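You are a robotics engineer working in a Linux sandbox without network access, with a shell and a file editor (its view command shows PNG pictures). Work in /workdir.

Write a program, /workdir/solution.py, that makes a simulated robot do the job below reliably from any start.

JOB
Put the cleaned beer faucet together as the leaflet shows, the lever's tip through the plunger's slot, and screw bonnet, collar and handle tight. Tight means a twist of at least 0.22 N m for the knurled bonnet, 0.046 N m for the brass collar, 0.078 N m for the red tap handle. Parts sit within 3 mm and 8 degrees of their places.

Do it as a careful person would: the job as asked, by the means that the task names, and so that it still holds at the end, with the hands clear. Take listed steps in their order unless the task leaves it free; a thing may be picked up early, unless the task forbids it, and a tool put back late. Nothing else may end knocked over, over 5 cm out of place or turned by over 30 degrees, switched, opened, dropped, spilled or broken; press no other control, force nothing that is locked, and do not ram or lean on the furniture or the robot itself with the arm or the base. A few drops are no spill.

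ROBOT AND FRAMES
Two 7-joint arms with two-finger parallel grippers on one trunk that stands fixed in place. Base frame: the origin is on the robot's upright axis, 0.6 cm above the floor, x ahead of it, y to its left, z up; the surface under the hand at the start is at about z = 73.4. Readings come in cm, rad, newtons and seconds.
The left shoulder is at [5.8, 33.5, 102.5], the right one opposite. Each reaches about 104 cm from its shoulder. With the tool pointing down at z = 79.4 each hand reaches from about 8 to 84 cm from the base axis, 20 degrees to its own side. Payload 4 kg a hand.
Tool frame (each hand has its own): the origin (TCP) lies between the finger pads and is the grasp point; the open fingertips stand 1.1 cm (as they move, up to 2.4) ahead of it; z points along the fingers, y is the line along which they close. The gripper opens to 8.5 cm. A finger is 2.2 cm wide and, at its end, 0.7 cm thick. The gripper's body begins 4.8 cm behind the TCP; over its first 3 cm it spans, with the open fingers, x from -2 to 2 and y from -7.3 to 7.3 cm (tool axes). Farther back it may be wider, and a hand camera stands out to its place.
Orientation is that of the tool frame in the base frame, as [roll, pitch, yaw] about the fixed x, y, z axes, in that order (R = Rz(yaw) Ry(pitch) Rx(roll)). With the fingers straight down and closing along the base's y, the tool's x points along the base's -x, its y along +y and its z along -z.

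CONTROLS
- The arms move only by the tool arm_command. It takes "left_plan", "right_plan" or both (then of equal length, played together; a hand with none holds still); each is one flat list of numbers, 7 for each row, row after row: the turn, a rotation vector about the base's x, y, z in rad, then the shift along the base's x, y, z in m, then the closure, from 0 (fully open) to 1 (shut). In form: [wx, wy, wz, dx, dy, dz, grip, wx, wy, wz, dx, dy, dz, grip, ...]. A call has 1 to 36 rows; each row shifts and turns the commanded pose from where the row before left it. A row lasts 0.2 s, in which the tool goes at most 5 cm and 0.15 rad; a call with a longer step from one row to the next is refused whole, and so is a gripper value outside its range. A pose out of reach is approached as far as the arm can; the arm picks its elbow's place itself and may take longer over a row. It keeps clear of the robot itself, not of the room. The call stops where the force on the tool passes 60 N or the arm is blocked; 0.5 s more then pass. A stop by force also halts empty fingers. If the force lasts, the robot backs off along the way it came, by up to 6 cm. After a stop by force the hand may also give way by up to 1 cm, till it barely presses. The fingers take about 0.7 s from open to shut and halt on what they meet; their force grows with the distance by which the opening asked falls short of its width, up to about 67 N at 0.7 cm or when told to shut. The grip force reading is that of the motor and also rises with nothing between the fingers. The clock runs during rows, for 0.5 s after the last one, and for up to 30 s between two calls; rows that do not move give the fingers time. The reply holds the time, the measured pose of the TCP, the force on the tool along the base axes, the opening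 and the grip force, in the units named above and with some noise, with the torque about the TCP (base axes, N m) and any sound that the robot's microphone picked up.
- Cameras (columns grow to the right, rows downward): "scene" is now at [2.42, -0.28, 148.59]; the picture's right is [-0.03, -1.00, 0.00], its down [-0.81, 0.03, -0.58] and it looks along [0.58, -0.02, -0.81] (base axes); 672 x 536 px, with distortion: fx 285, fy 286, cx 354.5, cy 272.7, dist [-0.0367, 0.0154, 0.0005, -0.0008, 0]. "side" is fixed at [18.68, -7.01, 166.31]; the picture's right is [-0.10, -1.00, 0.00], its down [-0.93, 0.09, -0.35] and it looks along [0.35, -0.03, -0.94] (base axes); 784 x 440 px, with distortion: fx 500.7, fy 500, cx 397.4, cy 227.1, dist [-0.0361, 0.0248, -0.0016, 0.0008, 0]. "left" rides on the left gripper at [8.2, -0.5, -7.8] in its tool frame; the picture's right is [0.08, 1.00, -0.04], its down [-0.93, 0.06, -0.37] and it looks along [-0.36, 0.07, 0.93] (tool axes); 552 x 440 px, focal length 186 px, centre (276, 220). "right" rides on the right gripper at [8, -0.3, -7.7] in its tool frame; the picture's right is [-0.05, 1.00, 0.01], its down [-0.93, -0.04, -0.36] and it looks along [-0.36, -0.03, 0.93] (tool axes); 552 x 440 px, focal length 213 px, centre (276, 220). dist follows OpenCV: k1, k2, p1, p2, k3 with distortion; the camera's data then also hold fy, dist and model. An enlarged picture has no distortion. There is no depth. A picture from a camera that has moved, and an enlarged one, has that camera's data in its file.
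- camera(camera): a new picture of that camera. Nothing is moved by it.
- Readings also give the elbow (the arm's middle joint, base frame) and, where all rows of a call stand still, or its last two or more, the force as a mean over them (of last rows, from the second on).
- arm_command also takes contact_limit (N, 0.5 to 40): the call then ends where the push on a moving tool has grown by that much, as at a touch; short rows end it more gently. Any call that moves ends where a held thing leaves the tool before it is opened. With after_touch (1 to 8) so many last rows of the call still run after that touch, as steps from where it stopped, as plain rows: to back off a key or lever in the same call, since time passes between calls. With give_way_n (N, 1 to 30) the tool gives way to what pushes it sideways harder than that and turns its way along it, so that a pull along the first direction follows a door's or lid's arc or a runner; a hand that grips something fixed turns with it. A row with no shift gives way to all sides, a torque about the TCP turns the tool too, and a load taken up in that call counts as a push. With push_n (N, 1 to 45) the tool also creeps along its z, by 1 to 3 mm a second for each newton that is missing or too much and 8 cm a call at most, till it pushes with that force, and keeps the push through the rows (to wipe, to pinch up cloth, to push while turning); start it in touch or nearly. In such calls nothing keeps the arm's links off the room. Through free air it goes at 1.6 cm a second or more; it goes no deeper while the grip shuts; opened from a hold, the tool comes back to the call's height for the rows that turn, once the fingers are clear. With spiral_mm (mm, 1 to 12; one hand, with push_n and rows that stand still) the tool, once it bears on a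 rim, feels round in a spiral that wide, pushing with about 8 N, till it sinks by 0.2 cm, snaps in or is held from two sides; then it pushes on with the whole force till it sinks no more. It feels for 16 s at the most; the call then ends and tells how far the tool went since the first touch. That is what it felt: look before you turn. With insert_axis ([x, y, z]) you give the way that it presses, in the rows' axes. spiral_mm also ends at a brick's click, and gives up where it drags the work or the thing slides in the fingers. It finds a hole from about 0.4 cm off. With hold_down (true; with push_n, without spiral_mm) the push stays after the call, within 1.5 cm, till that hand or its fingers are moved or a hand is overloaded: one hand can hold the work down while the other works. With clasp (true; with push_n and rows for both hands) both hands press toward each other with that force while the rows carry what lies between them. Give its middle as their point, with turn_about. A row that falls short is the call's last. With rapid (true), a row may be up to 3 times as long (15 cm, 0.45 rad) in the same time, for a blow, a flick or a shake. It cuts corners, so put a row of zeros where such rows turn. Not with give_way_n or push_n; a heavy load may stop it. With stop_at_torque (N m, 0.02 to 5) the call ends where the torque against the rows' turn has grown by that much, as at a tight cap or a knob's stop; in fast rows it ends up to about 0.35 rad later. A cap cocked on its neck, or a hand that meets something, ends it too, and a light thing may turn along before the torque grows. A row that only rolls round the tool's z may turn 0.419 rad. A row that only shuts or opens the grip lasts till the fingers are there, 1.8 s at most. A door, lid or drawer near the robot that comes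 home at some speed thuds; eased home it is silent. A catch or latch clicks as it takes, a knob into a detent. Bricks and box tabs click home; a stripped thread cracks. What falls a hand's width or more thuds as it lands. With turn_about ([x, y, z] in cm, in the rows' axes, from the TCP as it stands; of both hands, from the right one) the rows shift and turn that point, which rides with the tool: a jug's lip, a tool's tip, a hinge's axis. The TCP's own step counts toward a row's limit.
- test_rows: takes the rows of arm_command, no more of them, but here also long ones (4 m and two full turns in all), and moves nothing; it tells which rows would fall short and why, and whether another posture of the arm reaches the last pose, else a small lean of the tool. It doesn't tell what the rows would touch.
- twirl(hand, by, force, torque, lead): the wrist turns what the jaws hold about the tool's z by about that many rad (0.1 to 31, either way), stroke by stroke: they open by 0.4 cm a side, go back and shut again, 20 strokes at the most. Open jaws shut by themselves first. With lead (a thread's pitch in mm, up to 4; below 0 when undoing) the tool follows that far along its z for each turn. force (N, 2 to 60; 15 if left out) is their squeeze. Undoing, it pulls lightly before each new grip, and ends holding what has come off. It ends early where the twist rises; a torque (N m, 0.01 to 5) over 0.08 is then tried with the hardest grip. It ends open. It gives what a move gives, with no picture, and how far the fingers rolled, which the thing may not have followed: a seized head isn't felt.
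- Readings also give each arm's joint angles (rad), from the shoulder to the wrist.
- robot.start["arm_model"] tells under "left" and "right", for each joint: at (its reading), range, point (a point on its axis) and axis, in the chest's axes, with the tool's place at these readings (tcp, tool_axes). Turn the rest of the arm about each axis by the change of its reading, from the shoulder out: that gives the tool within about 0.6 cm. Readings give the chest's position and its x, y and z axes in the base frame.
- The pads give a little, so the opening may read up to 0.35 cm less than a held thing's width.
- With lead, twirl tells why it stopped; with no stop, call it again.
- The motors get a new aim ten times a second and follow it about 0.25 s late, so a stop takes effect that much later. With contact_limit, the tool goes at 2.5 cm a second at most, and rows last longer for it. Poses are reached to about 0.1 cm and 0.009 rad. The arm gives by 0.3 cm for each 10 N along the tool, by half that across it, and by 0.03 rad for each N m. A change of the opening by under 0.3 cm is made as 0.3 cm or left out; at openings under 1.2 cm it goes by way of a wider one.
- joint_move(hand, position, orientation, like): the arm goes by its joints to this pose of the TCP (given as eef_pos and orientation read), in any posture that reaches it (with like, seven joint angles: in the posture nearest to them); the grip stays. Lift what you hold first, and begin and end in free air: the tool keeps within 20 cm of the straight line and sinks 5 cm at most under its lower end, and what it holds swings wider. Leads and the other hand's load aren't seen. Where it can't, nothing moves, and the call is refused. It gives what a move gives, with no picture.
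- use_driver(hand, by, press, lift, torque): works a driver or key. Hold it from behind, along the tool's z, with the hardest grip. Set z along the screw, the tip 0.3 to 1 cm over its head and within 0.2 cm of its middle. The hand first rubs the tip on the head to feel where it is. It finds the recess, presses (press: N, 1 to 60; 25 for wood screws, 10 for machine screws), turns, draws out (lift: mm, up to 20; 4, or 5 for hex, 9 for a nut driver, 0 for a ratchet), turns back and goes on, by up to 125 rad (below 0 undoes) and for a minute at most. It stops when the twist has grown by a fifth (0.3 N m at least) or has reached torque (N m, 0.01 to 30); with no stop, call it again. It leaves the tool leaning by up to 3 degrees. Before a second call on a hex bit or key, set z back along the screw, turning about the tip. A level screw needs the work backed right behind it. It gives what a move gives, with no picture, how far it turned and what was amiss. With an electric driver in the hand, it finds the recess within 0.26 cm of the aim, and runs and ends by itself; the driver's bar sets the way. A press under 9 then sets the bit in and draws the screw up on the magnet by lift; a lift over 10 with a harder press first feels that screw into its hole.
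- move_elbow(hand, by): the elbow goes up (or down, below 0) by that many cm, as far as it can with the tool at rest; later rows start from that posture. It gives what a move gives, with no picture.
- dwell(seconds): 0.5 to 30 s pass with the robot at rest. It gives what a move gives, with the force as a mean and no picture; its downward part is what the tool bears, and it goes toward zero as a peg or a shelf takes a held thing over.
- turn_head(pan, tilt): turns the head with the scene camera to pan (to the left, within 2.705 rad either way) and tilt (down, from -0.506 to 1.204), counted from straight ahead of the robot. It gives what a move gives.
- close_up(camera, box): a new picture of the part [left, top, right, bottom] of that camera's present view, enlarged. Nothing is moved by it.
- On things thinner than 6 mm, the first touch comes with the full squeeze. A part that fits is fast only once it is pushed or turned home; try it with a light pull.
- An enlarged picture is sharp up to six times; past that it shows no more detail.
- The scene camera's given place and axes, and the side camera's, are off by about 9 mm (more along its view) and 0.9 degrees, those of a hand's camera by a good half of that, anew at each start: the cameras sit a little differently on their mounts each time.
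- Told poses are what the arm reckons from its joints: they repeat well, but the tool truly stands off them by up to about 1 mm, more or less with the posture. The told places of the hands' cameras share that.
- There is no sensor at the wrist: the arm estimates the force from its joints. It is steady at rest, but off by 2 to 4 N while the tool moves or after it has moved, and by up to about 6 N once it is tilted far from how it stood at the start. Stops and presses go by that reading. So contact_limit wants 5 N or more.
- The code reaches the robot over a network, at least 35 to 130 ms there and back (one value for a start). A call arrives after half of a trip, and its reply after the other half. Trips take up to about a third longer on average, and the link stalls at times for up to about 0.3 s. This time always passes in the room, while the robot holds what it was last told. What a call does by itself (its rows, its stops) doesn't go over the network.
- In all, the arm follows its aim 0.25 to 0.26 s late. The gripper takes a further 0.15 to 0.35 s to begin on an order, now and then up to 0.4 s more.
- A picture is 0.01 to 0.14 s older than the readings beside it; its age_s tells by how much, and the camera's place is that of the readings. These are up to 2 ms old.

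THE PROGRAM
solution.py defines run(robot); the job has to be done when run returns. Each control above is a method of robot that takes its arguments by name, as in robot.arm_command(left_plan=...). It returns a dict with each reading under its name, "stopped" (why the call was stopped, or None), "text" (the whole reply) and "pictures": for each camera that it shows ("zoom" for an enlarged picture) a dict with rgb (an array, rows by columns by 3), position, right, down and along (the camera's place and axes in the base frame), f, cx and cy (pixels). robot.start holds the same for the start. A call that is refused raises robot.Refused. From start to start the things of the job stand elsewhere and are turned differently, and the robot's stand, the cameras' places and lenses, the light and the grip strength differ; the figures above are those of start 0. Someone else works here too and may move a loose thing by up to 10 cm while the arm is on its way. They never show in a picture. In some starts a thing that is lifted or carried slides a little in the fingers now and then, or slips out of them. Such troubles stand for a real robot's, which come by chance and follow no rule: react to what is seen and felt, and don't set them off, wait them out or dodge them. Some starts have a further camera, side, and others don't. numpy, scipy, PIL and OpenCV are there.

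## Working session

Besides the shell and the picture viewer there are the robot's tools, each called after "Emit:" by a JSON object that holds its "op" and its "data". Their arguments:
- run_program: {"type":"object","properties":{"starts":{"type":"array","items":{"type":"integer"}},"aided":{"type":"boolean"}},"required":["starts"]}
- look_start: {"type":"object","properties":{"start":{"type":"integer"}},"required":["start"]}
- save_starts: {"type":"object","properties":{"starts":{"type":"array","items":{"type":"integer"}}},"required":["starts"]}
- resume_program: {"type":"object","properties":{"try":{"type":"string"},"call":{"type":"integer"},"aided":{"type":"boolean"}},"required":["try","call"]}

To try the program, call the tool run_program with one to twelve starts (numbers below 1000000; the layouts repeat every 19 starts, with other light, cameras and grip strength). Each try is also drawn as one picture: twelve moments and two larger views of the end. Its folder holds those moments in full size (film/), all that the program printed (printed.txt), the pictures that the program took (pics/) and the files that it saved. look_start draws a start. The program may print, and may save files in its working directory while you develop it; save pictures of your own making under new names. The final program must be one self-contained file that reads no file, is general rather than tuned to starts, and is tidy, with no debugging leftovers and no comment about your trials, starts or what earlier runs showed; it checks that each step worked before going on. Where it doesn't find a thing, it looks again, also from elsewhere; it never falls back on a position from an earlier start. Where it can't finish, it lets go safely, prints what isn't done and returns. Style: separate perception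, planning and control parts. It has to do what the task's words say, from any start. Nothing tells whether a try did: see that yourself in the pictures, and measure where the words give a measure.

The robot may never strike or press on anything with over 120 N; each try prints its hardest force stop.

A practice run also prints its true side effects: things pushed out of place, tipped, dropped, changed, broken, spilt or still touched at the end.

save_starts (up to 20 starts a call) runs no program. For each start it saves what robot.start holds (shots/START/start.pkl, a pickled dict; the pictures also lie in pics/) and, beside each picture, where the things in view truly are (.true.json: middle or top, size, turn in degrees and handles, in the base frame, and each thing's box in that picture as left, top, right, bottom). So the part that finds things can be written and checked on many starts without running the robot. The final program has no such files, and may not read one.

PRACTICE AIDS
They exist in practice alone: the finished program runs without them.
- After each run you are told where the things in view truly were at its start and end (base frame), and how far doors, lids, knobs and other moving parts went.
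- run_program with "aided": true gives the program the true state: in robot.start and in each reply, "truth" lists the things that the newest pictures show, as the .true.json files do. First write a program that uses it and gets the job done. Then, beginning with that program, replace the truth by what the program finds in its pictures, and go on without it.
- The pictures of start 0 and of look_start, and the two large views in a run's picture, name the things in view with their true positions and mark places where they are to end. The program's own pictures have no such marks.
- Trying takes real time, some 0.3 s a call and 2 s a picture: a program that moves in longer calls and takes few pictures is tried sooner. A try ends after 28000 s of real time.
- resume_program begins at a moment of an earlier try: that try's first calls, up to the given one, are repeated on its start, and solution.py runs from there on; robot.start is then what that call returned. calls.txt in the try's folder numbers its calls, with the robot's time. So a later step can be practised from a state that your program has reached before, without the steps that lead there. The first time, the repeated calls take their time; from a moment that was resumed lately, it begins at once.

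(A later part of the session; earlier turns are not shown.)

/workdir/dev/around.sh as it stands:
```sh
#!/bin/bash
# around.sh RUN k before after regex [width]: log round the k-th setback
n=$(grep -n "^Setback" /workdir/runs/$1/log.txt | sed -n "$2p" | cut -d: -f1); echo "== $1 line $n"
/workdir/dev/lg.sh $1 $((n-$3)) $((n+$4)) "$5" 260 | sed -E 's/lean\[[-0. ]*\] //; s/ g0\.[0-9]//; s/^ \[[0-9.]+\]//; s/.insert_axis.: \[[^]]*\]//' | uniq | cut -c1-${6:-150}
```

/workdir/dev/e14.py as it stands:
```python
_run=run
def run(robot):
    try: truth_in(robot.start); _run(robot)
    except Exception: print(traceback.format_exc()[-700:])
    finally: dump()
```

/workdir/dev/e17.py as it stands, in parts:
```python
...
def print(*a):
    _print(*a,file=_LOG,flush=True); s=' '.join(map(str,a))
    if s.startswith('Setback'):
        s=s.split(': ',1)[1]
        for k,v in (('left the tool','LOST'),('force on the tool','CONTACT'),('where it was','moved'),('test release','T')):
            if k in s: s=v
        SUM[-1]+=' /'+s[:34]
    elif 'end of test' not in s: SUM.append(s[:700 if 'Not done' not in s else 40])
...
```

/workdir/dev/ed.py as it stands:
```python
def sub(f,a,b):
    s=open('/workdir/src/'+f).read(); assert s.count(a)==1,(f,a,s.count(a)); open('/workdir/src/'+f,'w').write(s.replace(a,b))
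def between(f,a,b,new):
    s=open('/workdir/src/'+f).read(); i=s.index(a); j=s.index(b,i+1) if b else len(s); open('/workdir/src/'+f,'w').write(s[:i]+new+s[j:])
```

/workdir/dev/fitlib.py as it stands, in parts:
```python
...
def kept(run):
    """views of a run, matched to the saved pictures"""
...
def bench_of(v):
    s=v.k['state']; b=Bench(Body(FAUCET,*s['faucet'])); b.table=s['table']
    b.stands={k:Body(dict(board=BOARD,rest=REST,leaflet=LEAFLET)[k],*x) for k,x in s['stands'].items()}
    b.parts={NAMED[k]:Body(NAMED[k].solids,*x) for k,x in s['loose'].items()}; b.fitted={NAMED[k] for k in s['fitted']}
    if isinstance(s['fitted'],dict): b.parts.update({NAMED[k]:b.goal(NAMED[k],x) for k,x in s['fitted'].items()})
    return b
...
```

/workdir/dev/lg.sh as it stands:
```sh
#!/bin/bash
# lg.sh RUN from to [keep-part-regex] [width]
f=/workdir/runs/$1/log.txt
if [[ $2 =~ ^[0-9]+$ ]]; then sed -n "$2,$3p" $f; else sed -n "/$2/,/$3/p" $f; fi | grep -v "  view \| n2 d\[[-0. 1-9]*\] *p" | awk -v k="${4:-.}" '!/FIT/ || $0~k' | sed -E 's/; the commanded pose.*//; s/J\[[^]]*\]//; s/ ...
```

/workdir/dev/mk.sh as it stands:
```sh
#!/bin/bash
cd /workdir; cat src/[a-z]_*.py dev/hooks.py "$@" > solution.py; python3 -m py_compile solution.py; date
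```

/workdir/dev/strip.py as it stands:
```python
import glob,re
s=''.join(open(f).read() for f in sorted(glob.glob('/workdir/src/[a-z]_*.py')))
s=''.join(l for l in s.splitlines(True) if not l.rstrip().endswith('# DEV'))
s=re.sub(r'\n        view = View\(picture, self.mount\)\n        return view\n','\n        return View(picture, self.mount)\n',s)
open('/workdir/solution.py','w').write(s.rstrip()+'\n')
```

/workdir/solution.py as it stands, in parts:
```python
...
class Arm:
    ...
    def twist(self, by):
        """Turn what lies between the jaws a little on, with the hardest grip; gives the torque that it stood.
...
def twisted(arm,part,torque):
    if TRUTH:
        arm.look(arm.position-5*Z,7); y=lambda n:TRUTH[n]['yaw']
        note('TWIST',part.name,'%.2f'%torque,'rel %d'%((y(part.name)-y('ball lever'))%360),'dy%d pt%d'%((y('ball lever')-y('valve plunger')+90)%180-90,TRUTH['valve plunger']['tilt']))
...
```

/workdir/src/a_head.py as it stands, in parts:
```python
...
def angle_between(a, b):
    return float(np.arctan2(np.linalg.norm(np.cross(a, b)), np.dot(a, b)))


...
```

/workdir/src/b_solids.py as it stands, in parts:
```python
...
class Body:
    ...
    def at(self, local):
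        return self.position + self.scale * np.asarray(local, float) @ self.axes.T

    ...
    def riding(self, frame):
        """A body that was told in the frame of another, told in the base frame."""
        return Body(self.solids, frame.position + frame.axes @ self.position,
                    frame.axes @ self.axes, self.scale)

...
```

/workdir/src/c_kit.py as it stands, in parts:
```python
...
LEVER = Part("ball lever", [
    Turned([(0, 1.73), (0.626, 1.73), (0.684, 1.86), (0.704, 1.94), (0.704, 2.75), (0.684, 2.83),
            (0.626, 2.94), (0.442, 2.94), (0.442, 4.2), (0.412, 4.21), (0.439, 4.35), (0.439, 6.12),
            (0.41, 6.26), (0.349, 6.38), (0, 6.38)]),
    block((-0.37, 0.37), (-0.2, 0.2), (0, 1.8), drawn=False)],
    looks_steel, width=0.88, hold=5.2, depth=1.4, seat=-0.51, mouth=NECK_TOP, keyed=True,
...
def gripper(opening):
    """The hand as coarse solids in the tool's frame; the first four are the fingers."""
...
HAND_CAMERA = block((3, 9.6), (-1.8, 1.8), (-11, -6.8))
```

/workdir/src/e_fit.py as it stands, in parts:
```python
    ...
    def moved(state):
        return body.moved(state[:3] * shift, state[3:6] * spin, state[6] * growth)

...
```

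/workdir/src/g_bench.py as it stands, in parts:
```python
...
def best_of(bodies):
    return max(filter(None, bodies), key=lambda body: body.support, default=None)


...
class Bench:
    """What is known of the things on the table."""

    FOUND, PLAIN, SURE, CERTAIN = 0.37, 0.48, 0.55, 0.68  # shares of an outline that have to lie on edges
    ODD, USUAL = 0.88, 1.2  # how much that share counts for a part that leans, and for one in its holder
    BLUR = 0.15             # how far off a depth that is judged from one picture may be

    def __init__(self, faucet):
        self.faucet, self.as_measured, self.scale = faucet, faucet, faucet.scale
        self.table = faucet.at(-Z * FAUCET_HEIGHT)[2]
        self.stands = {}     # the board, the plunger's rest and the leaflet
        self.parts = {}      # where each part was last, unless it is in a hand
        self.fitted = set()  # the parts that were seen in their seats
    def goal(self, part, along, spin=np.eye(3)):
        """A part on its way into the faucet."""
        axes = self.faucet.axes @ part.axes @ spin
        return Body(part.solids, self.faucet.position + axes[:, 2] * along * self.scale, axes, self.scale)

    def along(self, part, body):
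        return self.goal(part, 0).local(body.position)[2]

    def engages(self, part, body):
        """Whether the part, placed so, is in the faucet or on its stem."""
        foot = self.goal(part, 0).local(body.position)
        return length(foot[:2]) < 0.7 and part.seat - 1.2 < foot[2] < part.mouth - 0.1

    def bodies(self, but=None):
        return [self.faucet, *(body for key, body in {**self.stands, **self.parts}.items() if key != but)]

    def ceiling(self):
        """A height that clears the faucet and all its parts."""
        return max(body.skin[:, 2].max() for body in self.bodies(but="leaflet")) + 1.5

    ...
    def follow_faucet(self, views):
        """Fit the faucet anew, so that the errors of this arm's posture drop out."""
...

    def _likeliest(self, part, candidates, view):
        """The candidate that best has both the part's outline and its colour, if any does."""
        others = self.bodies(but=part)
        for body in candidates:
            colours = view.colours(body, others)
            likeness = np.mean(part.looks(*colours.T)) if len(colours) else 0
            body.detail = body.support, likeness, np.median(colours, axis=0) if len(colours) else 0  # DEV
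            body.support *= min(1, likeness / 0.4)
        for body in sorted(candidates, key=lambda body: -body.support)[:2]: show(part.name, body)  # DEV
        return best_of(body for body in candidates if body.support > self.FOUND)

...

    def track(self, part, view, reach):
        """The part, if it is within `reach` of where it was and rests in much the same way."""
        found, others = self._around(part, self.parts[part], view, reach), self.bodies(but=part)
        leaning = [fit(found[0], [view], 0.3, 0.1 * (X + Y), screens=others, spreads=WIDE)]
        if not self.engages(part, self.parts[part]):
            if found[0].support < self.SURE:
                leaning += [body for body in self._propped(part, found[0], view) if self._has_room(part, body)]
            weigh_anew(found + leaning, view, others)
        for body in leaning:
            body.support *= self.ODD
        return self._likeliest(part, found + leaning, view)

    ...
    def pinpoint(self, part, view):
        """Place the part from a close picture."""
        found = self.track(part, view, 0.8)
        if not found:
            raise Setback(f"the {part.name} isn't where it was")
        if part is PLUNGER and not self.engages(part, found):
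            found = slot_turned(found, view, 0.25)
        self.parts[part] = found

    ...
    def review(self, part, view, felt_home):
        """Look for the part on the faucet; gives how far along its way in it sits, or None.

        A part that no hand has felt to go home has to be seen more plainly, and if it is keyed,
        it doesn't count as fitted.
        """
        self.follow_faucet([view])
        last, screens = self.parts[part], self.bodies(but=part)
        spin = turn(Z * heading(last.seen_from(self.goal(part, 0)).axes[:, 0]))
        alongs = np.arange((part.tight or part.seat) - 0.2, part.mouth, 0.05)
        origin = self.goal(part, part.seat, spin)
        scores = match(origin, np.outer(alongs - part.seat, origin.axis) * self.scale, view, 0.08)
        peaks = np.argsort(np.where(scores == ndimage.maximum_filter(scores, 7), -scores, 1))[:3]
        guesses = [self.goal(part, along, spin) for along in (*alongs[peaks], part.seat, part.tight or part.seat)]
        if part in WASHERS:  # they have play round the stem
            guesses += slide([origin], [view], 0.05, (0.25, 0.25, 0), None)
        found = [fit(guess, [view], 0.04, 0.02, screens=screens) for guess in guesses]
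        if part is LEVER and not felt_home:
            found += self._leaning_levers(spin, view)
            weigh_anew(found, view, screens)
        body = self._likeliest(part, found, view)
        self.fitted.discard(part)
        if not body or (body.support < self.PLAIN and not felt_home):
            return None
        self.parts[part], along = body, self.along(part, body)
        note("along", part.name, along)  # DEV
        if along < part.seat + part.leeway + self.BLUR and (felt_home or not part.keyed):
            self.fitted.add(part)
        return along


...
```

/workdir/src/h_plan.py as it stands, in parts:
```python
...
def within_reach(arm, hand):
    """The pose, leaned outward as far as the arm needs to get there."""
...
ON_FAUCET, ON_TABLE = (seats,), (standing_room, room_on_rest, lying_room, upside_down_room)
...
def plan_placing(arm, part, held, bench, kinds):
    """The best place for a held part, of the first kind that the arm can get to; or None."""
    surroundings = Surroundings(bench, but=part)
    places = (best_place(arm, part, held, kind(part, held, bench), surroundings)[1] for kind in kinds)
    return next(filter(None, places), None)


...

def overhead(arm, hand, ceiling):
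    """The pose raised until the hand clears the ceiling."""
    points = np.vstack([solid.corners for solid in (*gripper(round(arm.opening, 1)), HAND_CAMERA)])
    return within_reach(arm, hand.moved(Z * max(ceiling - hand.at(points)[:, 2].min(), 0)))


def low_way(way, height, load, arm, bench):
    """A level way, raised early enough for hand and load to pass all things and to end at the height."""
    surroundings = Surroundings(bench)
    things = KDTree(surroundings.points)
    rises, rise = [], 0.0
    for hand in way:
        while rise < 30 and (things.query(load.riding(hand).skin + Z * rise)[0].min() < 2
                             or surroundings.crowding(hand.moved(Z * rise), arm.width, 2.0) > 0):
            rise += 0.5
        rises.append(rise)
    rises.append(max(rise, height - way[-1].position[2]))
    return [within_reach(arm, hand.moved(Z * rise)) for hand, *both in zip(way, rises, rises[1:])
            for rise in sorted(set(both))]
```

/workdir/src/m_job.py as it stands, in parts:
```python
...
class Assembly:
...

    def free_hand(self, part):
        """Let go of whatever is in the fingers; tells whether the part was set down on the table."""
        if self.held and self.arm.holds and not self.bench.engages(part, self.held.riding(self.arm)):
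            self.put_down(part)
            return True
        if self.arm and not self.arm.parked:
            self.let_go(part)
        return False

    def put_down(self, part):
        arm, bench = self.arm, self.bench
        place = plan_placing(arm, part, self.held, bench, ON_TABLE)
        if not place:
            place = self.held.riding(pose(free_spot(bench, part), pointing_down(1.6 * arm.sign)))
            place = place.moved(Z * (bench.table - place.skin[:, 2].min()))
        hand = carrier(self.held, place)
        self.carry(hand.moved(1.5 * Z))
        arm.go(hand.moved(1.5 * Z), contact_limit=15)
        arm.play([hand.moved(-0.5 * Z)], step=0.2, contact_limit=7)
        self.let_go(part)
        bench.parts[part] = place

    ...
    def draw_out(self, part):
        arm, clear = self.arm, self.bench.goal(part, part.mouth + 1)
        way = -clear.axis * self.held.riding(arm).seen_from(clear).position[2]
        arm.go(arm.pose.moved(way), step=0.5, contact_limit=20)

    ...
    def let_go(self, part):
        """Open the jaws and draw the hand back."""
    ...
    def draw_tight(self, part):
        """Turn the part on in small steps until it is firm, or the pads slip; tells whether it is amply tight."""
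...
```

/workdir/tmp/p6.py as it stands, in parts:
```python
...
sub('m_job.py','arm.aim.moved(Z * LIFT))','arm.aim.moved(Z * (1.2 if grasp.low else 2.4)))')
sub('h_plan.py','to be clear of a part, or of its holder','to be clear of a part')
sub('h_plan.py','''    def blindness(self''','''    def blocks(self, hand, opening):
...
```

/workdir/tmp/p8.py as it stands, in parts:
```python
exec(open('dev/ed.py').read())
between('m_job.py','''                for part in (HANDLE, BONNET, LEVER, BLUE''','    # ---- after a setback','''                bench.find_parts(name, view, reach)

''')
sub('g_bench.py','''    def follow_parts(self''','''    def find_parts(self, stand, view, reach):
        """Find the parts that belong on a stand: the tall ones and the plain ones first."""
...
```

```bash
cd /workdir; python3 - <<'E'
exec(open('dev/ed.py').read())
G,H,M='g_bench.py','h_plan.py','m_job.py'
sub(G,'''    FOUND, PLAIN, SURE, CERTAIN = 0.37, 0.48, 0.55, 0.68  # shares of an outline that have to lie on edges
''','''    FAINT, FOUND, PLAIN, SURE, CERTAIN = 0.28, 0.37, 0.48, 0.55, 0.68  # shares of an outline that lie on edges
''')
sub(G,'def _likeliest(self, part, candidates, view):','def _likeliest(self, part, candidates, view, least=FOUND):')
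sub(G,'return best_of(body for body in candidates if body.support > self.FOUND)','return best_of(body for body in candidates if body.support > least)')
sub(G,'def track(self, part, view, reach):','def track(self, part, view, reach, least=FOUND):')
sub(G,'return self._likeliest(part, found + leaning, view)','return self._likeliest(part, found + leaning, view, least)')
sub(G,'''        """Place the part from a close picture."""
        found = self.track(part, view, 0.8)''','''        """Place a part that has just been seen, from a close picture."""
        found = self.track(part, view, 0.8, self.FAINT)''')
sub(G,'''        it doesn't count as fitted.
        """
        self.follow_faucet([view])
        last, screens''','''        it doesn't count as fitted. A view straight along its way tells nothing.
        """
        self.follow_faucet([view])
        self.fitted.discard(part)
        last, screens''')
sub(G,'''        origin = self.goal(part, part.seat, spin)
''','''        origin = self.goal(part, part.seat, spin)
        if angle_between(origin.axis, view.eye - origin.middle) < 0.2:
            return None
''')
sub(G,'''        if part is LEVER and not felt_home:
''','''        if part is LEVER and not (felt_home and best_of(found).support > self.PLAIN):
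''')
sub(G,'''        body = self._likeliest(part, found, view)
        self.fitted.discard(part)
''','''        body = self._likeliest(part, found, view)
''')
sub(G,'''    def bodies(self, but=None):''','''    def keeps(self, part, body):
        """Whether the part, let go of so, would stay in the faucet or on its stem."""
        return self.engages(part, body) and (not part.keyed or self.along(part, body) < (part.seat + part.mouth) / 2)

    def bodies(self, but=None):''')
between(H,'def overhead(','def low_way(','''def shortfall(arm, hand, ceiling):
    """How far the pose has to rise for the hand to clear the ceiling."""
    points = np.vstack([solid.corners for solid in (*gripper(round(arm.opening, 1)), HAND_CAMERA)])
    return max(ceiling - hand.at(points)[:, 2].min(), 0)


def overhead(arm, hand, ceiling):
    return within_reach(arm, hand.moved(Z * shortfall(arm, hand, ceiling)))


''')
between(M,'    def free_hand(','        place = plan_placing(arm, part, self.held, bench, ON_TABLE)','''    def free_hand(self, part):
        """Let go of whatever is in the fingers; tells whether the part was set down on the table."""
        arm, bench = self.arm, self.bench
        if self.held and arm.holds and not bench.keeps(part, self.held.riding(arm)):
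            self.put_down(part)
            return True
        if self.held or (arm and not arm.parked and shortfall(arm, arm.pose, bench.ceiling()) > 0.5):
            self.let_go(part)
        return False

    def put_down(self, part):
        arm, bench = self.arm, self.bench
        if bench.engages(part, self.held.riding(arm)):
            self.draw_out(part)
''')
E
dev/mk.sh dev/e14.py; python3 - <<'E'
exec(open('/workdir/dev/fitlib.py').read())
K=kept('044_start137')
for i in (195,196,197):
    v=K[i]; b=bench_of(v); print(i,b.review(LEVER,v,True), b.fitted and [p.name for p in b.fitted])
E
```

```text
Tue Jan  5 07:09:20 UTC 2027
    FIT faucet [61.944 -0.961 82.983] x [-0.08 -1.    0.  ] z [0. 0. 1.] s1.071 sup0.71
195 None ['valve plunger']
    FIT faucet [62.047 -1.077 83.04 ] x [-0.08 -1.    0.  ] z [0. 0. 1.] s1.071 sup0.41
    FIT ball lever [61.968 -1.024 83.037] x [ 0.2  -0.98 -0.08] z [-0.004 -0.078  0.997] s1.071 sup0.55 0.55 1.0 [1.12 1.14 1.19]
    FIT ball lever [61.937 -0.377 82.713] x [ 0.2  -0.94 -0.26] z [-0.003 -0.271  0.963] s1.071 sup0.37 0.37 1.0 [1.1  1.09 1.14]
    along ball lever -0.002483692267077809
196 -0.002483692267077809 ['valve plunger']
    FIT faucet [62.064 -1.063 83.077] x [-0.08 -1.    0.  ] z [0. 0. 1.] s1.071 sup0.44
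    FIT ball lever [61.976 -0.936 83.334] x [ 0.2  -0.98 -0.05] z [-0.006 -0.057  0.998] s1.071 sup0.69 0.69 1.0 [1.26 1.32 1.41]
    FIT ball lever [62.016 -0.707 82.627] x [ 0.2  -0.96 -0.21] z [ 0.064 -0.204  0.977] s1.071 sup0.34 0.34 1.0 [1.35 1.44 1.57]
    along ball lever 0.24010565963262515
197 0.24010565963262515 ['valve plunger']
```

```bash
cd /workdir; grep -n "self.force\|\.force" src/*.py; python3 dev/strip.py; python3 -m py_compile solution.py; grep -n "DEV\|show(\|note(\|tag(\|true(\|keep(\|trace(" solution.py; wc solution.py; python3 - <<'E'
import ast,builtins
src=open('/workdir/solution.py').read(); t=ast.parse(src)
import symtable
def walk(s,out):
    for sym in s.get_symbols():
        if sym.is_global() and sym.is_referenced(): out.add(sym.get_name())
    for c in s.get_children(): walk(c,out)
o=set(); top=symtable.symtable(src,'s','exec'); walk(top,o)
g={}; exec(src,g)
print('undefined',[n for n in o if n not in g and not hasattr(builtins,n)])
import re
names=[n.name for n in ast.walk(t) if isinstance(n,(ast.FunctionDef,ast.ClassDef))]+[k for k in g if not k.startswith('__')]
print('unused',sorted({n for n in names if len(re.findall(r'\b'+n+r'\b',src))<2}))
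print('long',[i+1 for i,l in enumerate(src.split('\n')) if len(l)>120])
E
```

```text
src/k_arm.py:78:        self.force = reading("mean force" if f"{self.side}_mean force" in reply else "force")  # DEV
  2168  12250 103364 solution.py
undefined ['back', 'x', 'y', 'z']
unused []
long []
```

Emit:
{"op": "run_program", "data": {"starts": [161,162,163,164,165,166]}}

```text
start 161: the program ran to its end; ended at 869 s after 266 calls; force stops 0; side effects: none; picture: runs/045_start161/film.png
truly, at the start (base frame, cm): valve plunger middle [53.3, -16.4, 77.0], turned -44.0 degrees; ball lever middle [57.3, 15.0, 78.9], turned -124.0 degrees; black ball washer middle [52.4, 18.2, 76.6], turned -123.0 degrees; blue friction washer middle [55.6, 23.2, 76.5], turned -128.0 degrees; knurled bonnet middle [57.7, 26.3, 76.5], turned 64.0 degrees; brass collar middle [58.5, 20.8, 75.8], turned 124.0 degrees; red tap handle middle [62.8, 22.6, 79.6], turned -134.0 degrees; plunger rest middle [52.6, -15.7, 75.7], turned -44.0 degrees; drying board middle [58.1, 21.5, 75.9], turned -124.0 degrees
truly, at the end (base frame, cm): valve plunger middle [61.9, -5.5, 82.6], turned -97.0 degrees; ball lever middle [62.1, -3.8, 85.6], turned -96.0 degrees; black ball washer middle [62.1, -3.8, 85.5], turned -161.0 degrees; blue friction washer middle [62.1, -3.7, 85.9], turned -103.0 degrees; knurled bonnet middle [62.1, -3.8, 85.3], turned -163.0 degrees; brass collar middle [62.1, -3.8, 87.4], turned -143.0 degrees; red tap handle middle [62.1, -3.8, 92.2], turned 64.0 degrees; white spacer middle [42.6, -57.7, 76.2], turned -98.0 degrees; rubber bumper middle [41.7, -64.6, 75.3], turned -98.0 degrees; white spacer middle [43.5, -45.6, 76.2], turned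 -84.0 degrees; rubber bumper middle [49.6, -65.7, 75.3], turned -98.0 degrees; black rod grip middle [59.5, -67.1, 78.1], turned -98.0 degrees; scrap tray middle [63.5, -56.9, 75.7], turned -140.0 degrees; red player middle [37.1, -90.5, 75.5], turned -98.0 degrees; red player middle [45.1, -91.6, 75.5], turned -98.0 degrees
The knurled bonnet stands 0.74 N m.
The brass collar stands 0.44 N m.
The red tap handle stands 0.74 N m.
The faucet is together; bonnet, collar and handle are tight.

start 162: the program ran to its end; ended at 796 s after 243 calls; force stops 0; side effects: none; picture: runs/045_start162/film.png
truly, at the start (base frame, cm): valve plunger middle [55.8, -19.6, 76.4], turned -103.0 degrees; ball lever middle [60.3, 22.6, 78.0], turned -79.0 degrees; black ball washer middle [54.1, 26.6, 76.0], turned -79.0 degrees; blue friction washer middle [55.2, 21.8, 75.9], turned -84.0 degrees; knurled bonnet middle [52.3, 31.9, 75.9], turned 152.0 degrees; brass collar middle [60.6, 25.5, 75.3], turned 105.0 degrees; red tap handle middle [59.6, 32.6, 78.6], turned 99.0 degrees; drying board middle [56.8, 27.2, 75.4], turned -79.0 degrees; plunger rest middle [56.0, -18.7, 75.2], turned -103.0 degrees
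truly, at the end (base frame, cm): valve plunger middle [61.0, -2.8, 81.3], turned -91.0 degrees; ball lever middle [61.1, -1.4, 83.9], turned -87.0 degrees; black ball washer middle [61.1, -1.4, 83.8], turned -29.0 degrees; blue friction washer middle [61.1, -1.4, 84.2], turned -19.0 degrees; knurled bonnet middle [61.1, -1.4, 83.7], turned 8.0 degrees; brass collar middle [61.1, -1.4, 85.5], turned -83.0 degrees; red tap handle middle [61.1, -1.4, 89.7], turned -119.0 degrees; white spacer middle [47.5, -57.0, 75.8], turned -92.0 degrees; rubber bumper middle [47.3, -64.0, 74.9], turned -92.0 degrees; white spacer middle [45.2, -45.4, 75.8], turned -125.0 degrees; rubber bumper middle [55.3, -64.2, 74.9], turned -92.0 degrees; scrap tray middle [61.8, -54.1, 75.4], turned -129.0 degrees; black rod grip middle [65.3, -64.5, 78.1], turned -92.0 degrees; red player middle [45.6, -90.3, 75.1], turned -92.0 degrees; red player middle [53.6, -90.5, 75.1], turned -92.0 degrees; drying board middle [56.8, 27.2, 75.4], turned -79.0 degrees
The knurled bonnet stands 0.92 N m.
The brass collar stands 0.24 N m.
The red tap handle stands 1.20 N m.
The faucet is together; bonnet, collar and handle are tight.

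start 163: the program ran to its end; ended at 793 s after 259 calls; force stops 0; side effects: none; picture: runs/045_start163/film.png
truly, at the start (base frame, cm): valve plunger middle [55.9, -30.3, 76.9], turned -109.0 degrees; ball lever middle [74.7, 6.2, 78.8], turned -73.0 degrees; black ball washer middle [68.8, 4.4, 76.5], turned 106.0 degrees; blue friction washer middle [67.2, 10.2, 76.4], turned -68.0 degrees; knurled bonnet middle [66.0, 14.3, 76.4], turned 160.0 degrees; brass collar middle [71.7, 12.5, 75.7], turned -123.0 degrees; red tap handle middle [70.9, 19.3, 79.5], turned -166.0 degrees; drying board middle [70.1, 11.0, 75.8], turned -73.0 degrees; plunger rest middle [56.2, -29.3, 75.5], turned -109.0 degrees
truly, at the end (base frame, cm): valve plunger middle [64.5, -14.3, 82.6], turned -104.0 degrees; ball lever middle [64.9, -12.6, 85.6], turned -102.0 degrees; black ball washer middle [64.8, -12.6, 85.6], turned 131.0 degrees; blue friction washer middle [64.9, -12.7, 86.0], turned -71.0 degrees; knurled bonnet middle [64.9, -12.6, 85.4], turned -103.0 degrees; brass collar middle [64.9, -12.6, 87.4], turned 116.0 degrees; red tap handle middle [64.9, -12.6, 92.4], turned 61.0 degrees; white spacer middle [36.0, -60.5, 76.2], turned -105.0 degrees; white spacer middle [42.1, -62.7, 76.2], turned -141.0 degrees; rubber bumper middle [37.3, -70.5, 75.2], turned -105.0 degrees; rubber bumper middle [45.0, -72.6, 75.2], turned -105.0 degrees; black rod grip middle [54.7, -75.1, 78.3], turned -105.0 degrees; scrap tray middle [62.0, -59.6, 75.7], turned -160.0 degrees; plunger rest middle [56.2, -29.3, 75.5], turned -109.0 degrees
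The knurled bonnet stands 0.94 N m.
The brass collar stands 0.48 N m.
The red tap handle stands 1.14 N m.
The faucet is together; bonnet, collar and handle are tight.

start 164: the program ran to its end; ended at 831 s after 268 calls; force stops 0; side effects: none; picture: runs/045_start164/film.png
truly, at the start (base frame, cm): valve plunger middle [57.9, -26.4, 76.1], turned -80.0 degrees; ball lever middle [64.3, 6.8, 77.7], turned -111.0 degrees; black ball washer middle [59.3, 8.9, 75.7], turned 72.0 degrees; blue friction washer middle [61.1, 13.7, 75.6], turned -100.0 degrees; knurled bonnet middle [62.2, 19.6, 75.6], turned -162.0 degrees; brass collar middle [67.4, 11.8, 75.0], turned 108.0 degrees; red tap handle middle [66.1, 15.1, 78.4], turned 143.0 degrees; drying board middle [63.7, 12.7, 75.0], turned -111.0 degrees; plunger rest middle [57.7, -25.5, 74.9], turned -80.0 degrees
truly, at the end (base frame, cm): valve plunger middle [65.4, -7.4, 81.1], turned -99.0 degrees; ball lever middle [65.6, -5.9, 83.7], turned -94.0 degrees; black ball washer middle [65.6, -5.8, 83.7], turned 0.0 degrees; blue friction washer middle [65.6, -5.8, 84.0], turned -168.0 degrees; knurled bonnet middle [65.6, -5.9, 83.5], turned -171.0 degrees; brass collar middle [65.6, -5.9, 85.3], turned -117.0 degrees; red tap handle middle [65.6, -5.9, 89.7], turned 67.0 degrees; white spacer middle [50.9, -58.3, 75.5], turned -120.0 degrees; rubber bumper middle [43.8, -66.2, 74.7], turned -99.0 degrees; white spacer middle [44.0, -47.1, 75.5], turned -85.0 degrees; rubber bumper middle [51.7, -67.5, 74.7], turned -99.0 degrees; black rod grip middle [61.6, -69.0, 77.4], turned -99.0 degrees; scrap tray middle [64.7, -48.8, 75.1], turned -45.0 degrees; red player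 middle [38.7, -92.0, 74.8], turned -99.0 degrees; red player middle [46.6, -93.3, 74.8], turned -99.0 degrees
The knurled bonnet stands 0.63 N m.
The brass collar stands 0.21 N m.
The red tap handle stands 0.35 N m.
The faucet is together; bonnet, collar and handle are tight.

start 165: the program ran to its end; ended at 777 s after 246 calls; force stops 0; side effects: none; picture: runs/045_start165/film.png
truly, at the start (base frame, cm): valve plunger middle [59.0, -24.1, 76.1], turned -54.0 degrees; ball lever middle [42.1, 13.1, 77.9], turned -122.0 degrees; black ball washer middle [37.1, 16.3, 75.7], turned -123.0 degrees; blue friction washer middle [40.0, 21.1, 75.6], turned 84.0 degrees; knurled bonnet middle [44.1, 24.6, 75.6], turned -36.0 degrees; brass collar middle [43.1, 15.9, 74.9], turned 163.0 degrees; red tap handle middle [48.1, 22.9, 78.6], turned 113.0 degrees; plunger rest middle [58.4, -23.3, 74.8], turned -54.0 degrees; drying board middle [42.6, 19.5, 75.0], turned -122.0 degrees
truly, at the end (base frame, cm): valve plunger middle [56.7, -5.9, 81.6], turned -81.0 degrees; ball lever middle [56.5, -4.3, 84.5], turned -90.0 degrees; black ball washer middle [56.5, -4.3, 84.4], turned 171.0 degrees; blue friction washer middle [56.4, -4.3, 84.8], turned -40.0 degrees; knurled bonnet middle [56.5, -4.3, 84.2], turned -28.0 degrees; brass collar middle [56.5, -4.3, 86.3], turned -28.0 degrees; red tap handle middle [56.5, -4.3, 91.0], turned -105.0 degrees; white spacer middle [48.5, -55.1, 75.5], turned -46.0 degrees; white spacer middle [47.8, -63.7, 75.5], turned -125.0 degrees; rubber bumper middle [53.8, -68.4, 74.4], turned -82.0 degrees; rubber bumper middle [61.7, -67.2, 74.4], turned -82.0 degrees; scrap tray middle [63.2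, -51.6, 74.9], turned -72.0 degrees; black rod grip middle [71.6, -65.7, 77.1], turned -82.0 degrees
The knurled bonnet stands 0.98 N m.
The brass collar stands 0.30 N m.
The red tap handle stands 0.74 N m.
The faucet is together; bonnet, collar and handle are tight.

start 166: the program ran to its end; ended at 892 s after 276 calls; force stops 0; side effects: none; picture: runs/045_start166/film.png
truly, at the start (base frame, cm): valve plunger middle [53.5, -37.9, 76.2], turned -108.0 degrees; ball lever middle [48.1, -3.2, 77.9], turned -129.0 degrees; black ball washer middle [44.6, -0.8, 75.8], turned -130.0 degrees; blue friction washer middle [48.6, 3.4, 75.7], turned 50.0 degrees; knurled bonnet middle [51.5, 6.3, 75.7], turned 76.0 degrees; brass collar middle [54.4, 1.3, 75.1], turned -40.0 degrees; red tap handle middle [57.6, 5.2, 78.7], turned 110.0 degrees; plunger rest middle [53.8, -36.9, 74.9], turned -108.0 degrees; drying board middle [50.6, 1.4, 75.1], turned -133.0 degrees; faucet leaflet middle [89.0, -27.1, 87.5], turned -100.0 degrees; white spacer middle [36.8, -68.6, 75.7], turned -151.0 degrees
truly, at the end (base frame, cm): valve plunger middle [56.8, -24.9, 81.7], turned -103.0 degrees; ball lever middle [57.2, -23.3, 84.6], turned 81.0 degrees; black ball washer middle [57.2, -23.2, 84.5], turned -176.0 degrees; blue friction washer middle [57.2, -23.3, 85.0], turned 85.0 degrees; knurled bonnet middle [57.2, -23.3, 84.4], turned -150.0 degrees; brass collar middle [57.2, -23.3, 86.4], turned 1.0 degrees; red tap handle middle [57.2, -23.3, 91.1], turned 121.0 degrees; white spacer middle [36.8, -68.6, 75.7], turned -151.0 degrees; scrap tray middle [45.0, -70.9, 75.1], turned -119.0 degrees; white spacer middle [27.2, -75.2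, 75.7], turned -128.0 degrees; rubber bumper middle [30.3, -81.5, 74.6], turned -104.0 degrees; rubber bumper middle [38.1, -83.5, 74.6], turned -104.0 degrees; plunger rest middle [53.8, -36.9, 74.9], turned -108.0 degrees; black rod grip middle [47.8, -85.9, 77.3], turned -104.0 degrees
The knurled bonnet stands 1.75 N m.
The brass collar stands 0.77 N m.
The red tap handle stands 1.05 N m.
The faucet is together; bonnet, collar and handle are tight.
```

```bash
cd /workdir; cp solution.py dev/final_045.py; grep -il "crack" runs/*/log.txt runs/*/calls.txt | head; cat dev/t23.py; python3 - <<'E'
exec(open('dev/ed.py').read())
M='m_job.py'
between(M,'    def draw_tight(','            twisted(','''    def draw_tight(self, part):
        """Turn the part on in growing steps until it is firm, or the pads slip; tells whether it is amply tight."""
        torque = 0.0
        for step in range(1, 8):
            torque = max(torque, self.arm.twist(step * (0.01 + 0.025 * part.firm)))
''')
E
dev/mk.sh dev/e14.py; python3 dev/t23.py '043*'
```

```text
import pickle,glob,sys,numpy as np
for r in sys.argv[1:]:
  for d in sorted(glob.glob('/workdir/runs/'+r)):
    try: K=pickle.load(open(d+'/kept.pkl','rb'))
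    except Exception: continue
    out=[];last=None
    for k in K:
        T=k['truth']
        if 'ball lever' not in T or not k['state']: continue
        l,p=T['ball lever'],T['valve plunger']
        if np.hypot(*(np.array(p['centre'])-k['state']['faucet'][0])[:2])>8: continue
        on=np.hypot(*(np.array(l['centre'])-p['centre'])[:2])<2.2
        s=('dy%d '%((l['yaw']-p['yaw']+90)%180-90) if on else '')+'pt%d'%((p['tilt']+90)%180-90)
        if s!=last: w=k['tag'].split(); out.append(w[0][:3]+'.'+w[-1][:3]+' '+s); last=s
    print(d[14:].replace('_start','/'),' | '.join(out))
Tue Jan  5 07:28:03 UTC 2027
043/155 ins.plu pt1 | ins.plu pt11 | ins.lev dy0 pt11 | ins.lev dy5 pt0 | ins.was dy6 pt2
043/156 ins.plu pt1 | ins.plu pt2 | ins.lev dy1 pt2 | ins.lev dy4 pt1
043/157 ins.plu pt1 | ins.plu pt5 | ins.lev dy1 pt5 | ins.lev dy6 pt1
043/158 ins.plu pt0 | ins.plu pt5 | ins.lev dy0 pt5 | ins.lev dy4 pt0 | tig.bon dy3 pt0
043/159 ins.plu pt2 | ins.plu pt4 | ins.lev dy1 pt4 | ins.lev dy7 pt1 | ins.was dy6 pt1
043/160 ins.plu pt1 | ins.plu pt3 | ins.lev dy0 pt3 | ins.lev dy4 pt1 | ins.was dy3 pt0 | ins.was dy3 pt1
```

Emit:
{"op": "run_program", "data": {"starts": [165,166,167,168], "aided": true}}

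```text
start 165: the program ran to its end; ended at 787 s after 275 calls; force stops 0; side effects: none; picture: runs/046_start165/film.png
truly, at the start (base frame, cm): valve plunger middle [59.0, -24.1, 76.1], turned -54.0 degrees; ball lever middle [42.1, 13.1, 77.9], turned -122.0 degrees; black ball washer middle [37.1, 16.3, 75.7], turned -123.0 degrees; blue friction washer middle [40.0, 21.1, 75.6], turned 84.0 degrees; knurled bonnet middle [44.1, 24.6, 75.6], turned -36.0 degrees; brass collar middle [43.1, 15.9, 74.9], turned 163.0 degrees; red tap handle middle [48.1, 22.9, 78.6], turned 113.0 degrees; plunger rest middle [58.4, -23.3, 74.8], turned -54.0 degrees; drying board middle [42.6, 19.5, 75.0], turned -122.0 degrees
truly, at the end (base frame, cm): valve plunger middle [56.7, -5.9, 81.6], turned -82.0 degrees; ball lever middle [56.5, -4.3, 84.5], turned -84.0 degrees; black ball washer middle [56.5, -4.4, 84.4], turned 175.0 degrees; blue friction washer middle [56.6, -4.3, 84.8], turned -33.0 degrees; knurled bonnet middle [56.5, -4.3, 84.2], turned -36.0 degrees; brass collar middle [56.5, -4.3, 86.3], turned -21.0 degrees; red tap handle middle [56.5, -4.3, 91.0], turned -98.0 degrees; white spacer middle [48.5, -55.1, 75.5], turned -46.0 degrees; white spacer middle [47.8, -63.7, 75.5], turned -125.0 degrees; rubber bumper middle [53.8, -68.4, 74.4], turned -82.0 degrees; rubber bumper middle [61.7, -67.2, 74.4], turned -82.0 degrees; scrap tray middle [63.2, -51.6, 74.9], turned -72.0 degrees; black rod grip middle [71.6, -65.7, 77.1], turned -82.0 degrees
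The knurled bonnet stands 1.14 N m.
The brass collar stands 0.21 N m.
The red tap handle stands 1.08 N m.
The faucet is together; bonnet, collar and handle are tight.

start 166: the program ran to its end; ended at 865 s after 281 calls; force stops 0; side effects: none; picture: runs/046_start166/film.png
truly, at the start (base frame, cm): valve plunger middle [53.5, -37.9, 76.2], turned -108.0 degrees; ball lever middle [48.1, -3.2, 77.9], turned -129.0 degrees; black ball washer middle [44.6, -0.8, 75.8], turned -130.0 degrees; blue friction washer middle [48.6, 3.4, 75.7], turned 50.0 degrees; knurled bonnet middle [51.5, 6.3, 75.7], turned 76.0 degrees; brass collar middle [54.4, 1.3, 75.1], turned -40.0 degrees; red tap handle middle [57.6, 5.2, 78.7], turned 110.0 degrees; plunger rest middle [53.8, -36.9, 74.9], turned -108.0 degrees; drying board middle [50.6, 1.4, 75.1], turned -133.0 degrees; faucet leaflet middle [89.0, -27.1, 87.5], turned -100.0 degrees; white spacer middle [36.8, -68.6, 75.7], turned -151.0 degrees
truly, at the end (base frame, cm): valve plunger middle [56.8, -24.9, 81.7], turned -104.0 degrees; ball lever middle [57.2, -23.3, 84.6], turned 83.0 degrees; black ball washer middle [57.2, -23.3, 84.5], turned -177.0 degrees; blue friction washer middle [57.1, -23.4, 85.0], turned 72.0 degrees; knurled bonnet middle [57.2, -23.3, 84.4], turned -138.0 degrees; brass collar middle [57.2, -23.3, 86.4], turned 1.0 degrees; red tap handle middle [57.2, -23.3, 91.1], turned 122.0 degrees; white spacer middle [36.8, -68.6, 75.7], turned -151.0 degrees; scrap tray middle [45.0, -70.9, 75.1], turned -119.0 degrees; white spacer middle [27.2, -75.2, 75.7], turned -128.0 degrees; rubber bumper middle [30.3, -81.5, 74.6], turned -104.0 degrees; rubber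 bumper middle [38.1, -83.5, 74.6], turned -104.0 degrees; plunger rest middle [53.8, -36.9, 74.9], turned -108.0 degrees; black rod grip middle [47.8, -85.9, 77.3], turned -104.0 degrees
The knurled bonnet stands 1.09 N m.
Setback with the brass collar: it isn't seen to sit right.
The brass collar stands 0.64 N m.
The red tap handle stands 0.31 N m.
The faucet is together; bonnet, collar and handle are tight.

start 167: the program ran to its end; ended at 778 s after 276 calls; force stops 0; side effects: none; picture: runs/046_start167/film.png
truly, at the start (base frame, cm): valve plunger middle [56.1, -39.7, 77.1], turned -98.0 degrees; ball lever middle [57.2, -1.1, 78.9], turned -89.0 degrees; black ball washer middle [51.6, -1.2, 76.7], turned -95.0 degrees; blue friction washer middle [51.6, 4.1, 76.6], turned -93.0 degrees; knurled bonnet middle [52.4, 9.6, 76.6], turned 31.0 degrees; brass collar middle [57.3, 3.0, 76.0], turned -42.0 degrees; red tap handle middle [58.2, 9.8, 79.5], turned 72.0 degrees; plunger rest middle [56.2, -38.8, 75.8], turned -98.0 degrees; drying board middle [54.3, 4.3, 76.0], turned -89.0 degrees; white spacer middle [51.9, -57.0, 76.4], turned -125.0 degrees
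truly, at the end (base frame, cm): valve plunger middle [65.6, -16.1, 82.4], turned -92.0 degrees; ball lever middle [65.6, -14.5, 85.1], turned -88.0 degrees; black ball washer middle [65.6, -14.5, 85.1], turned -100.0 degrees; blue friction washer middle [65.6, -14.4, 85.5], turned -90.0 degrees; knurled bonnet middle [65.6, -14.5, 84.9], turned 44.0 degrees; brass collar middle [65.6, -14.5, 86.8], turned 18.0 degrees; red tap handle middle [65.6, -14.5, 91.4], turned 116.0 degrees; white spacer middle [51.9, -57.0, 76.4], turned -125.0 degrees; white spacer middle [46.4, -72.8, 76.4], turned -68.0 degrees; rubber bumper middle [51.3, -77.0, 75.6], turned -92.0 degrees; plunger rest middle [56.2, -38.8, 75.8], turned -99.0 degrees; rubber bumper middle [59.3, -77.3, 75.6], turned -92.0 degrees; black rod grip middle [69.3, -77.7, 78.4], turned -92.0 degrees; scrap tray middle [73.7, -66.2, 76.0], turned -142.0 degrees
The knurled bonnet stands 0.70 N m.
The brass collar stands 0.27 N m.
The red tap handle stands 0.51 N m.
The faucet is together; bonnet, collar and handle are tight.

start 168: the program ran to its end; ended at 825 s after 303 calls; force stops 0; side effects: none; picture: runs/046_start168/film.png
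truly, at the start (base frame, cm): valve plunger middle [63.1, -37.9, 76.9], turned -98.0 degrees; ball lever middle [73.1, -3.3, 78.4], turned 7.0 degrees; black ball washer middle [67.9, -3.4, 76.5], turned -69.0 degrees; blue friction washer middle [66.3, 1.6, 76.4], turned -52.0 degrees; knurled bonnet middle [63.3, 6.9, 76.4], turned 166.0 degrees; brass collar middle [70.1, 3.8, 75.8], turned -73.0 degrees; red tap handle middle [70.3, 9.9, 79.3], turned -43.0 degrees; plunger rest middle [63.2, -37.0, 75.6], turned -98.0 degrees; drying board middle [68.8, 2.6, 75.8], turned -71.0 degrees
truly, at the end (base frame, cm): valve plunger middle [59.4, -23.3, 82.1], turned -104.0 degrees; ball lever middle [59.7, -21.8, 84.8], turned 77.0 degrees; black ball washer middle [59.8, -21.8, 84.8], turned -93.0 degrees; blue friction washer middle [59.7, -21.8, 85.2], turned -86.0 degrees; knurled bonnet middle [59.8, -21.8, 84.6], turned 173.0 degrees; brass collar middle [59.7, -21.8, 86.5], turned 7.0 degrees; red tap handle middle [59.7, -21.8, 91.0], turned -103.0 degrees; white spacer middle [33.6, -62.2, 76.4], turned -145.0 degrees; scrap tray middle [49.7, -68.2, 75.9], turned -163.0 degrees; white spacer middle [34.8, -73.3, 76.4], turned -104.0 degrees; rubber bumper middle [33.1, -80.1, 75.3], turned -104.0 degrees; rubber bumper middle [40.9, -82.0, 75.3], turned -104.0 degrees; black rod grip middle [50.6, -84.4, 78.5], turned -104.0 degrees; plunger rest middle [63.2, -37.0, 75.6], turned -97.0 degrees
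The knurled bonnet stands 0.74 N m.
The brass collar stands 0.19 N m.
Setback with the red tap handle: it can't be put on as it is held.
The red tap handle stands 0.35 N m.
The faucet is together; bonnet, collar and handle are tight.
```

```bash
cd /workdir; python3 dev/t23.py '046*'; for r in runs/046*; do grep TWIST $r/log.txt | awk '{printf "%s %s/%s  ", substr($2,1,1),$(NF-4),$(NF-2)} END{print ""}'; done; dev/around.sh 046_start166 1 16 22 'collar|held' 170
```

```text
046/165 ins.plu pt1 | ins.plu pt11 | ins.lev dy0 pt11 | ins.lev dy2 pt4 | ins.was dy2 pt3 | tig.col dy2 pt4 | tig.han dy3 pt4 | tig.han dy-2 pt4
046/166 ins.plu pt1 | ins.plu pt11 | ins.lev dy52 pt11 | ins.lev dy7 pt2 | tig.col dy7 pt3
046/167 ins.plu pt0 | ins.plu pt11 | ins.lev dy1 pt11 | ins.lev dy4 pt2 | tig.col dy4 pt3
046/168 ins.plu pt2 | ins.plu pt11 | ins.lev dy6 pt11 | ins.lev dy1 pt1
k 0.34/61  k 0.47/58  k 0.87/54  k 1.14/48  b 0.00/64  b 0.21/63  r 0.19/347  r 0.19/346  r 1.08/346  
k 0.64/163  k 0.78/160  k 0.78/156  k 0.78/149  k 0.78/142  k 1.09/139  b 0.03/278  b 0.64/278  r 0.31/39  
k 0.18/132  k 0.46/132  k 0.70/132  k 0.70/132  k 0.70/132  k 0.70/131  k 0.70/131  b 0.15/108  b 0.15/107  b 0.27/106  r 0.15/207  r 0.15/205  r 0.51/204  
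k 0.28/108  k 0.29/107  k 0.56/105  k 0.74/100  k 0.74/96  k 0.74/96  k 0.74/96  b 0.03/293  b 0.03/292  b 0.19/290  r 0.09/183  r 0.09/182  r 0.35/180  
== 046_start166 line 435
 FIT collar [57.17 -23.17 90.22] z [0.00 0.00 1.] sup0.00 ERR[-0.02 -0.07 -0.05]
 r n2 d[-0.01 -0.02 -1.9] cl12 p[57.12 -23.24 90.89] yaw-1.82 f[-0.7 -0.1 1.1] w1.95 g42.3 
 r n18 d[-0.09 0.09 -2.71] cl8 p[57.17 -23.26 90.26] yaw-1.81 f[-0.8 -0.4 1.1] w1.95 g43.0 stopped in row 6 (right hand): CONTACT
 at [0.11 -0.10 1.16]
 r n3 d[0. 0. 0.] {'push_n': 8, 'spiral_mm': 3, } p[57.13 -23.37 89.15] yaw-1.81 f[-1.6 -2.4 6.] w1.95 g42.3 the right tool went since the first touch: [-0.04, -0.06, -1.
 at [0.07 -0.21 0.05]
 r n3 d[0. 0. 0.] p[57.13 -23.37 89.15] yaw-1.81 f[-0.2 -1.1 -0.3] w2.9 
 r n4 d[0. -0. 4.2] p[57.13 -23.32 93.41] yaw-1.81 f[-0.8 0.1 1.3] w2.9 
 TRUE collar ([57.2, -23.3, 87.2], -39.0, 0, [86.7, 87.7])
 FIT collar [57.08 -23.19 86.80] z [0.00 -0.00 1.] sup0.30 0.3 0.94 ERR[-0.12 0.1 0.12]
 FIT collar [57.05 -23.19 86.54] z [0. -0.00 1.] sup0.13 0.13 0.87 ERR[-0.15 0.1 -0.14]
Setback with the collar: it isn't seen to sit right.
## recover collar cpu 106
 r n4 d[-0.08 0.18 -1.46] p[57.1 -23.17 91.91] yaw-1.60 f[-0.5 -1.7 1.] w4.03 
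 TRUE collar ([57.2, -23.3, 87.2], -39.0, 0, [86.7, 87.7])
 FIT collar [57.11 -23.19 86.84] z [0.00 -0.00 1.] sup0.29 0.29 0.83 ERR[-0.08 0.11 0.17]
 FIT collar [57.09 -23.19 86.52] z [0.00 0.00 1.] sup0.09 0.09 0.79 ERR[-0.11 0.11 -0.15]
 r n4 d[-6. 0. -0.11] p[51.06 -23.23 91.8] yaw-1.60 f[-1.2 0.9 0.5] w4.03 
 TRUE collar ([57.2, -23.3, 87.2], -39.0, 0, [86.7, 87.7])
 FIT collar [57.11 -23.25 86.72] z [-0.00 -0.00 1.] sup0.64 0.64 0.85 ERR[-0.09 0.04 0.05]
 FIT collar [57.13 -23.23 86.15] z [-0. -0.00 1.] sup0.17 0.17 0.61 ERR[-0.06 0.06 -0.53]
 along collar 4.71
## tighten collar cpu 107
 r n4 d[6.09 -0.04 0.09] p[57.18 -23.23 91.85] yaw-1.81 f[1.1 0.7 -0.1] w2.9 
 TRUE collar ([57.2, -23.3, 87.2], -39.0, 0, [86.7, 87.7])
 FIT collar [57.10 -23.22 86.79] z [0.00 -0.00 1.] sup0.39 0.39 0.85 ERR[-0.09 0.07 0.12]
 FIT collar [57.07 -23.23 86.54] z [0.00 -0. 1.] sup0.12 0.12 0.9 ERR[-0.13 0.07 -0.14]
 along collar 4.76
```

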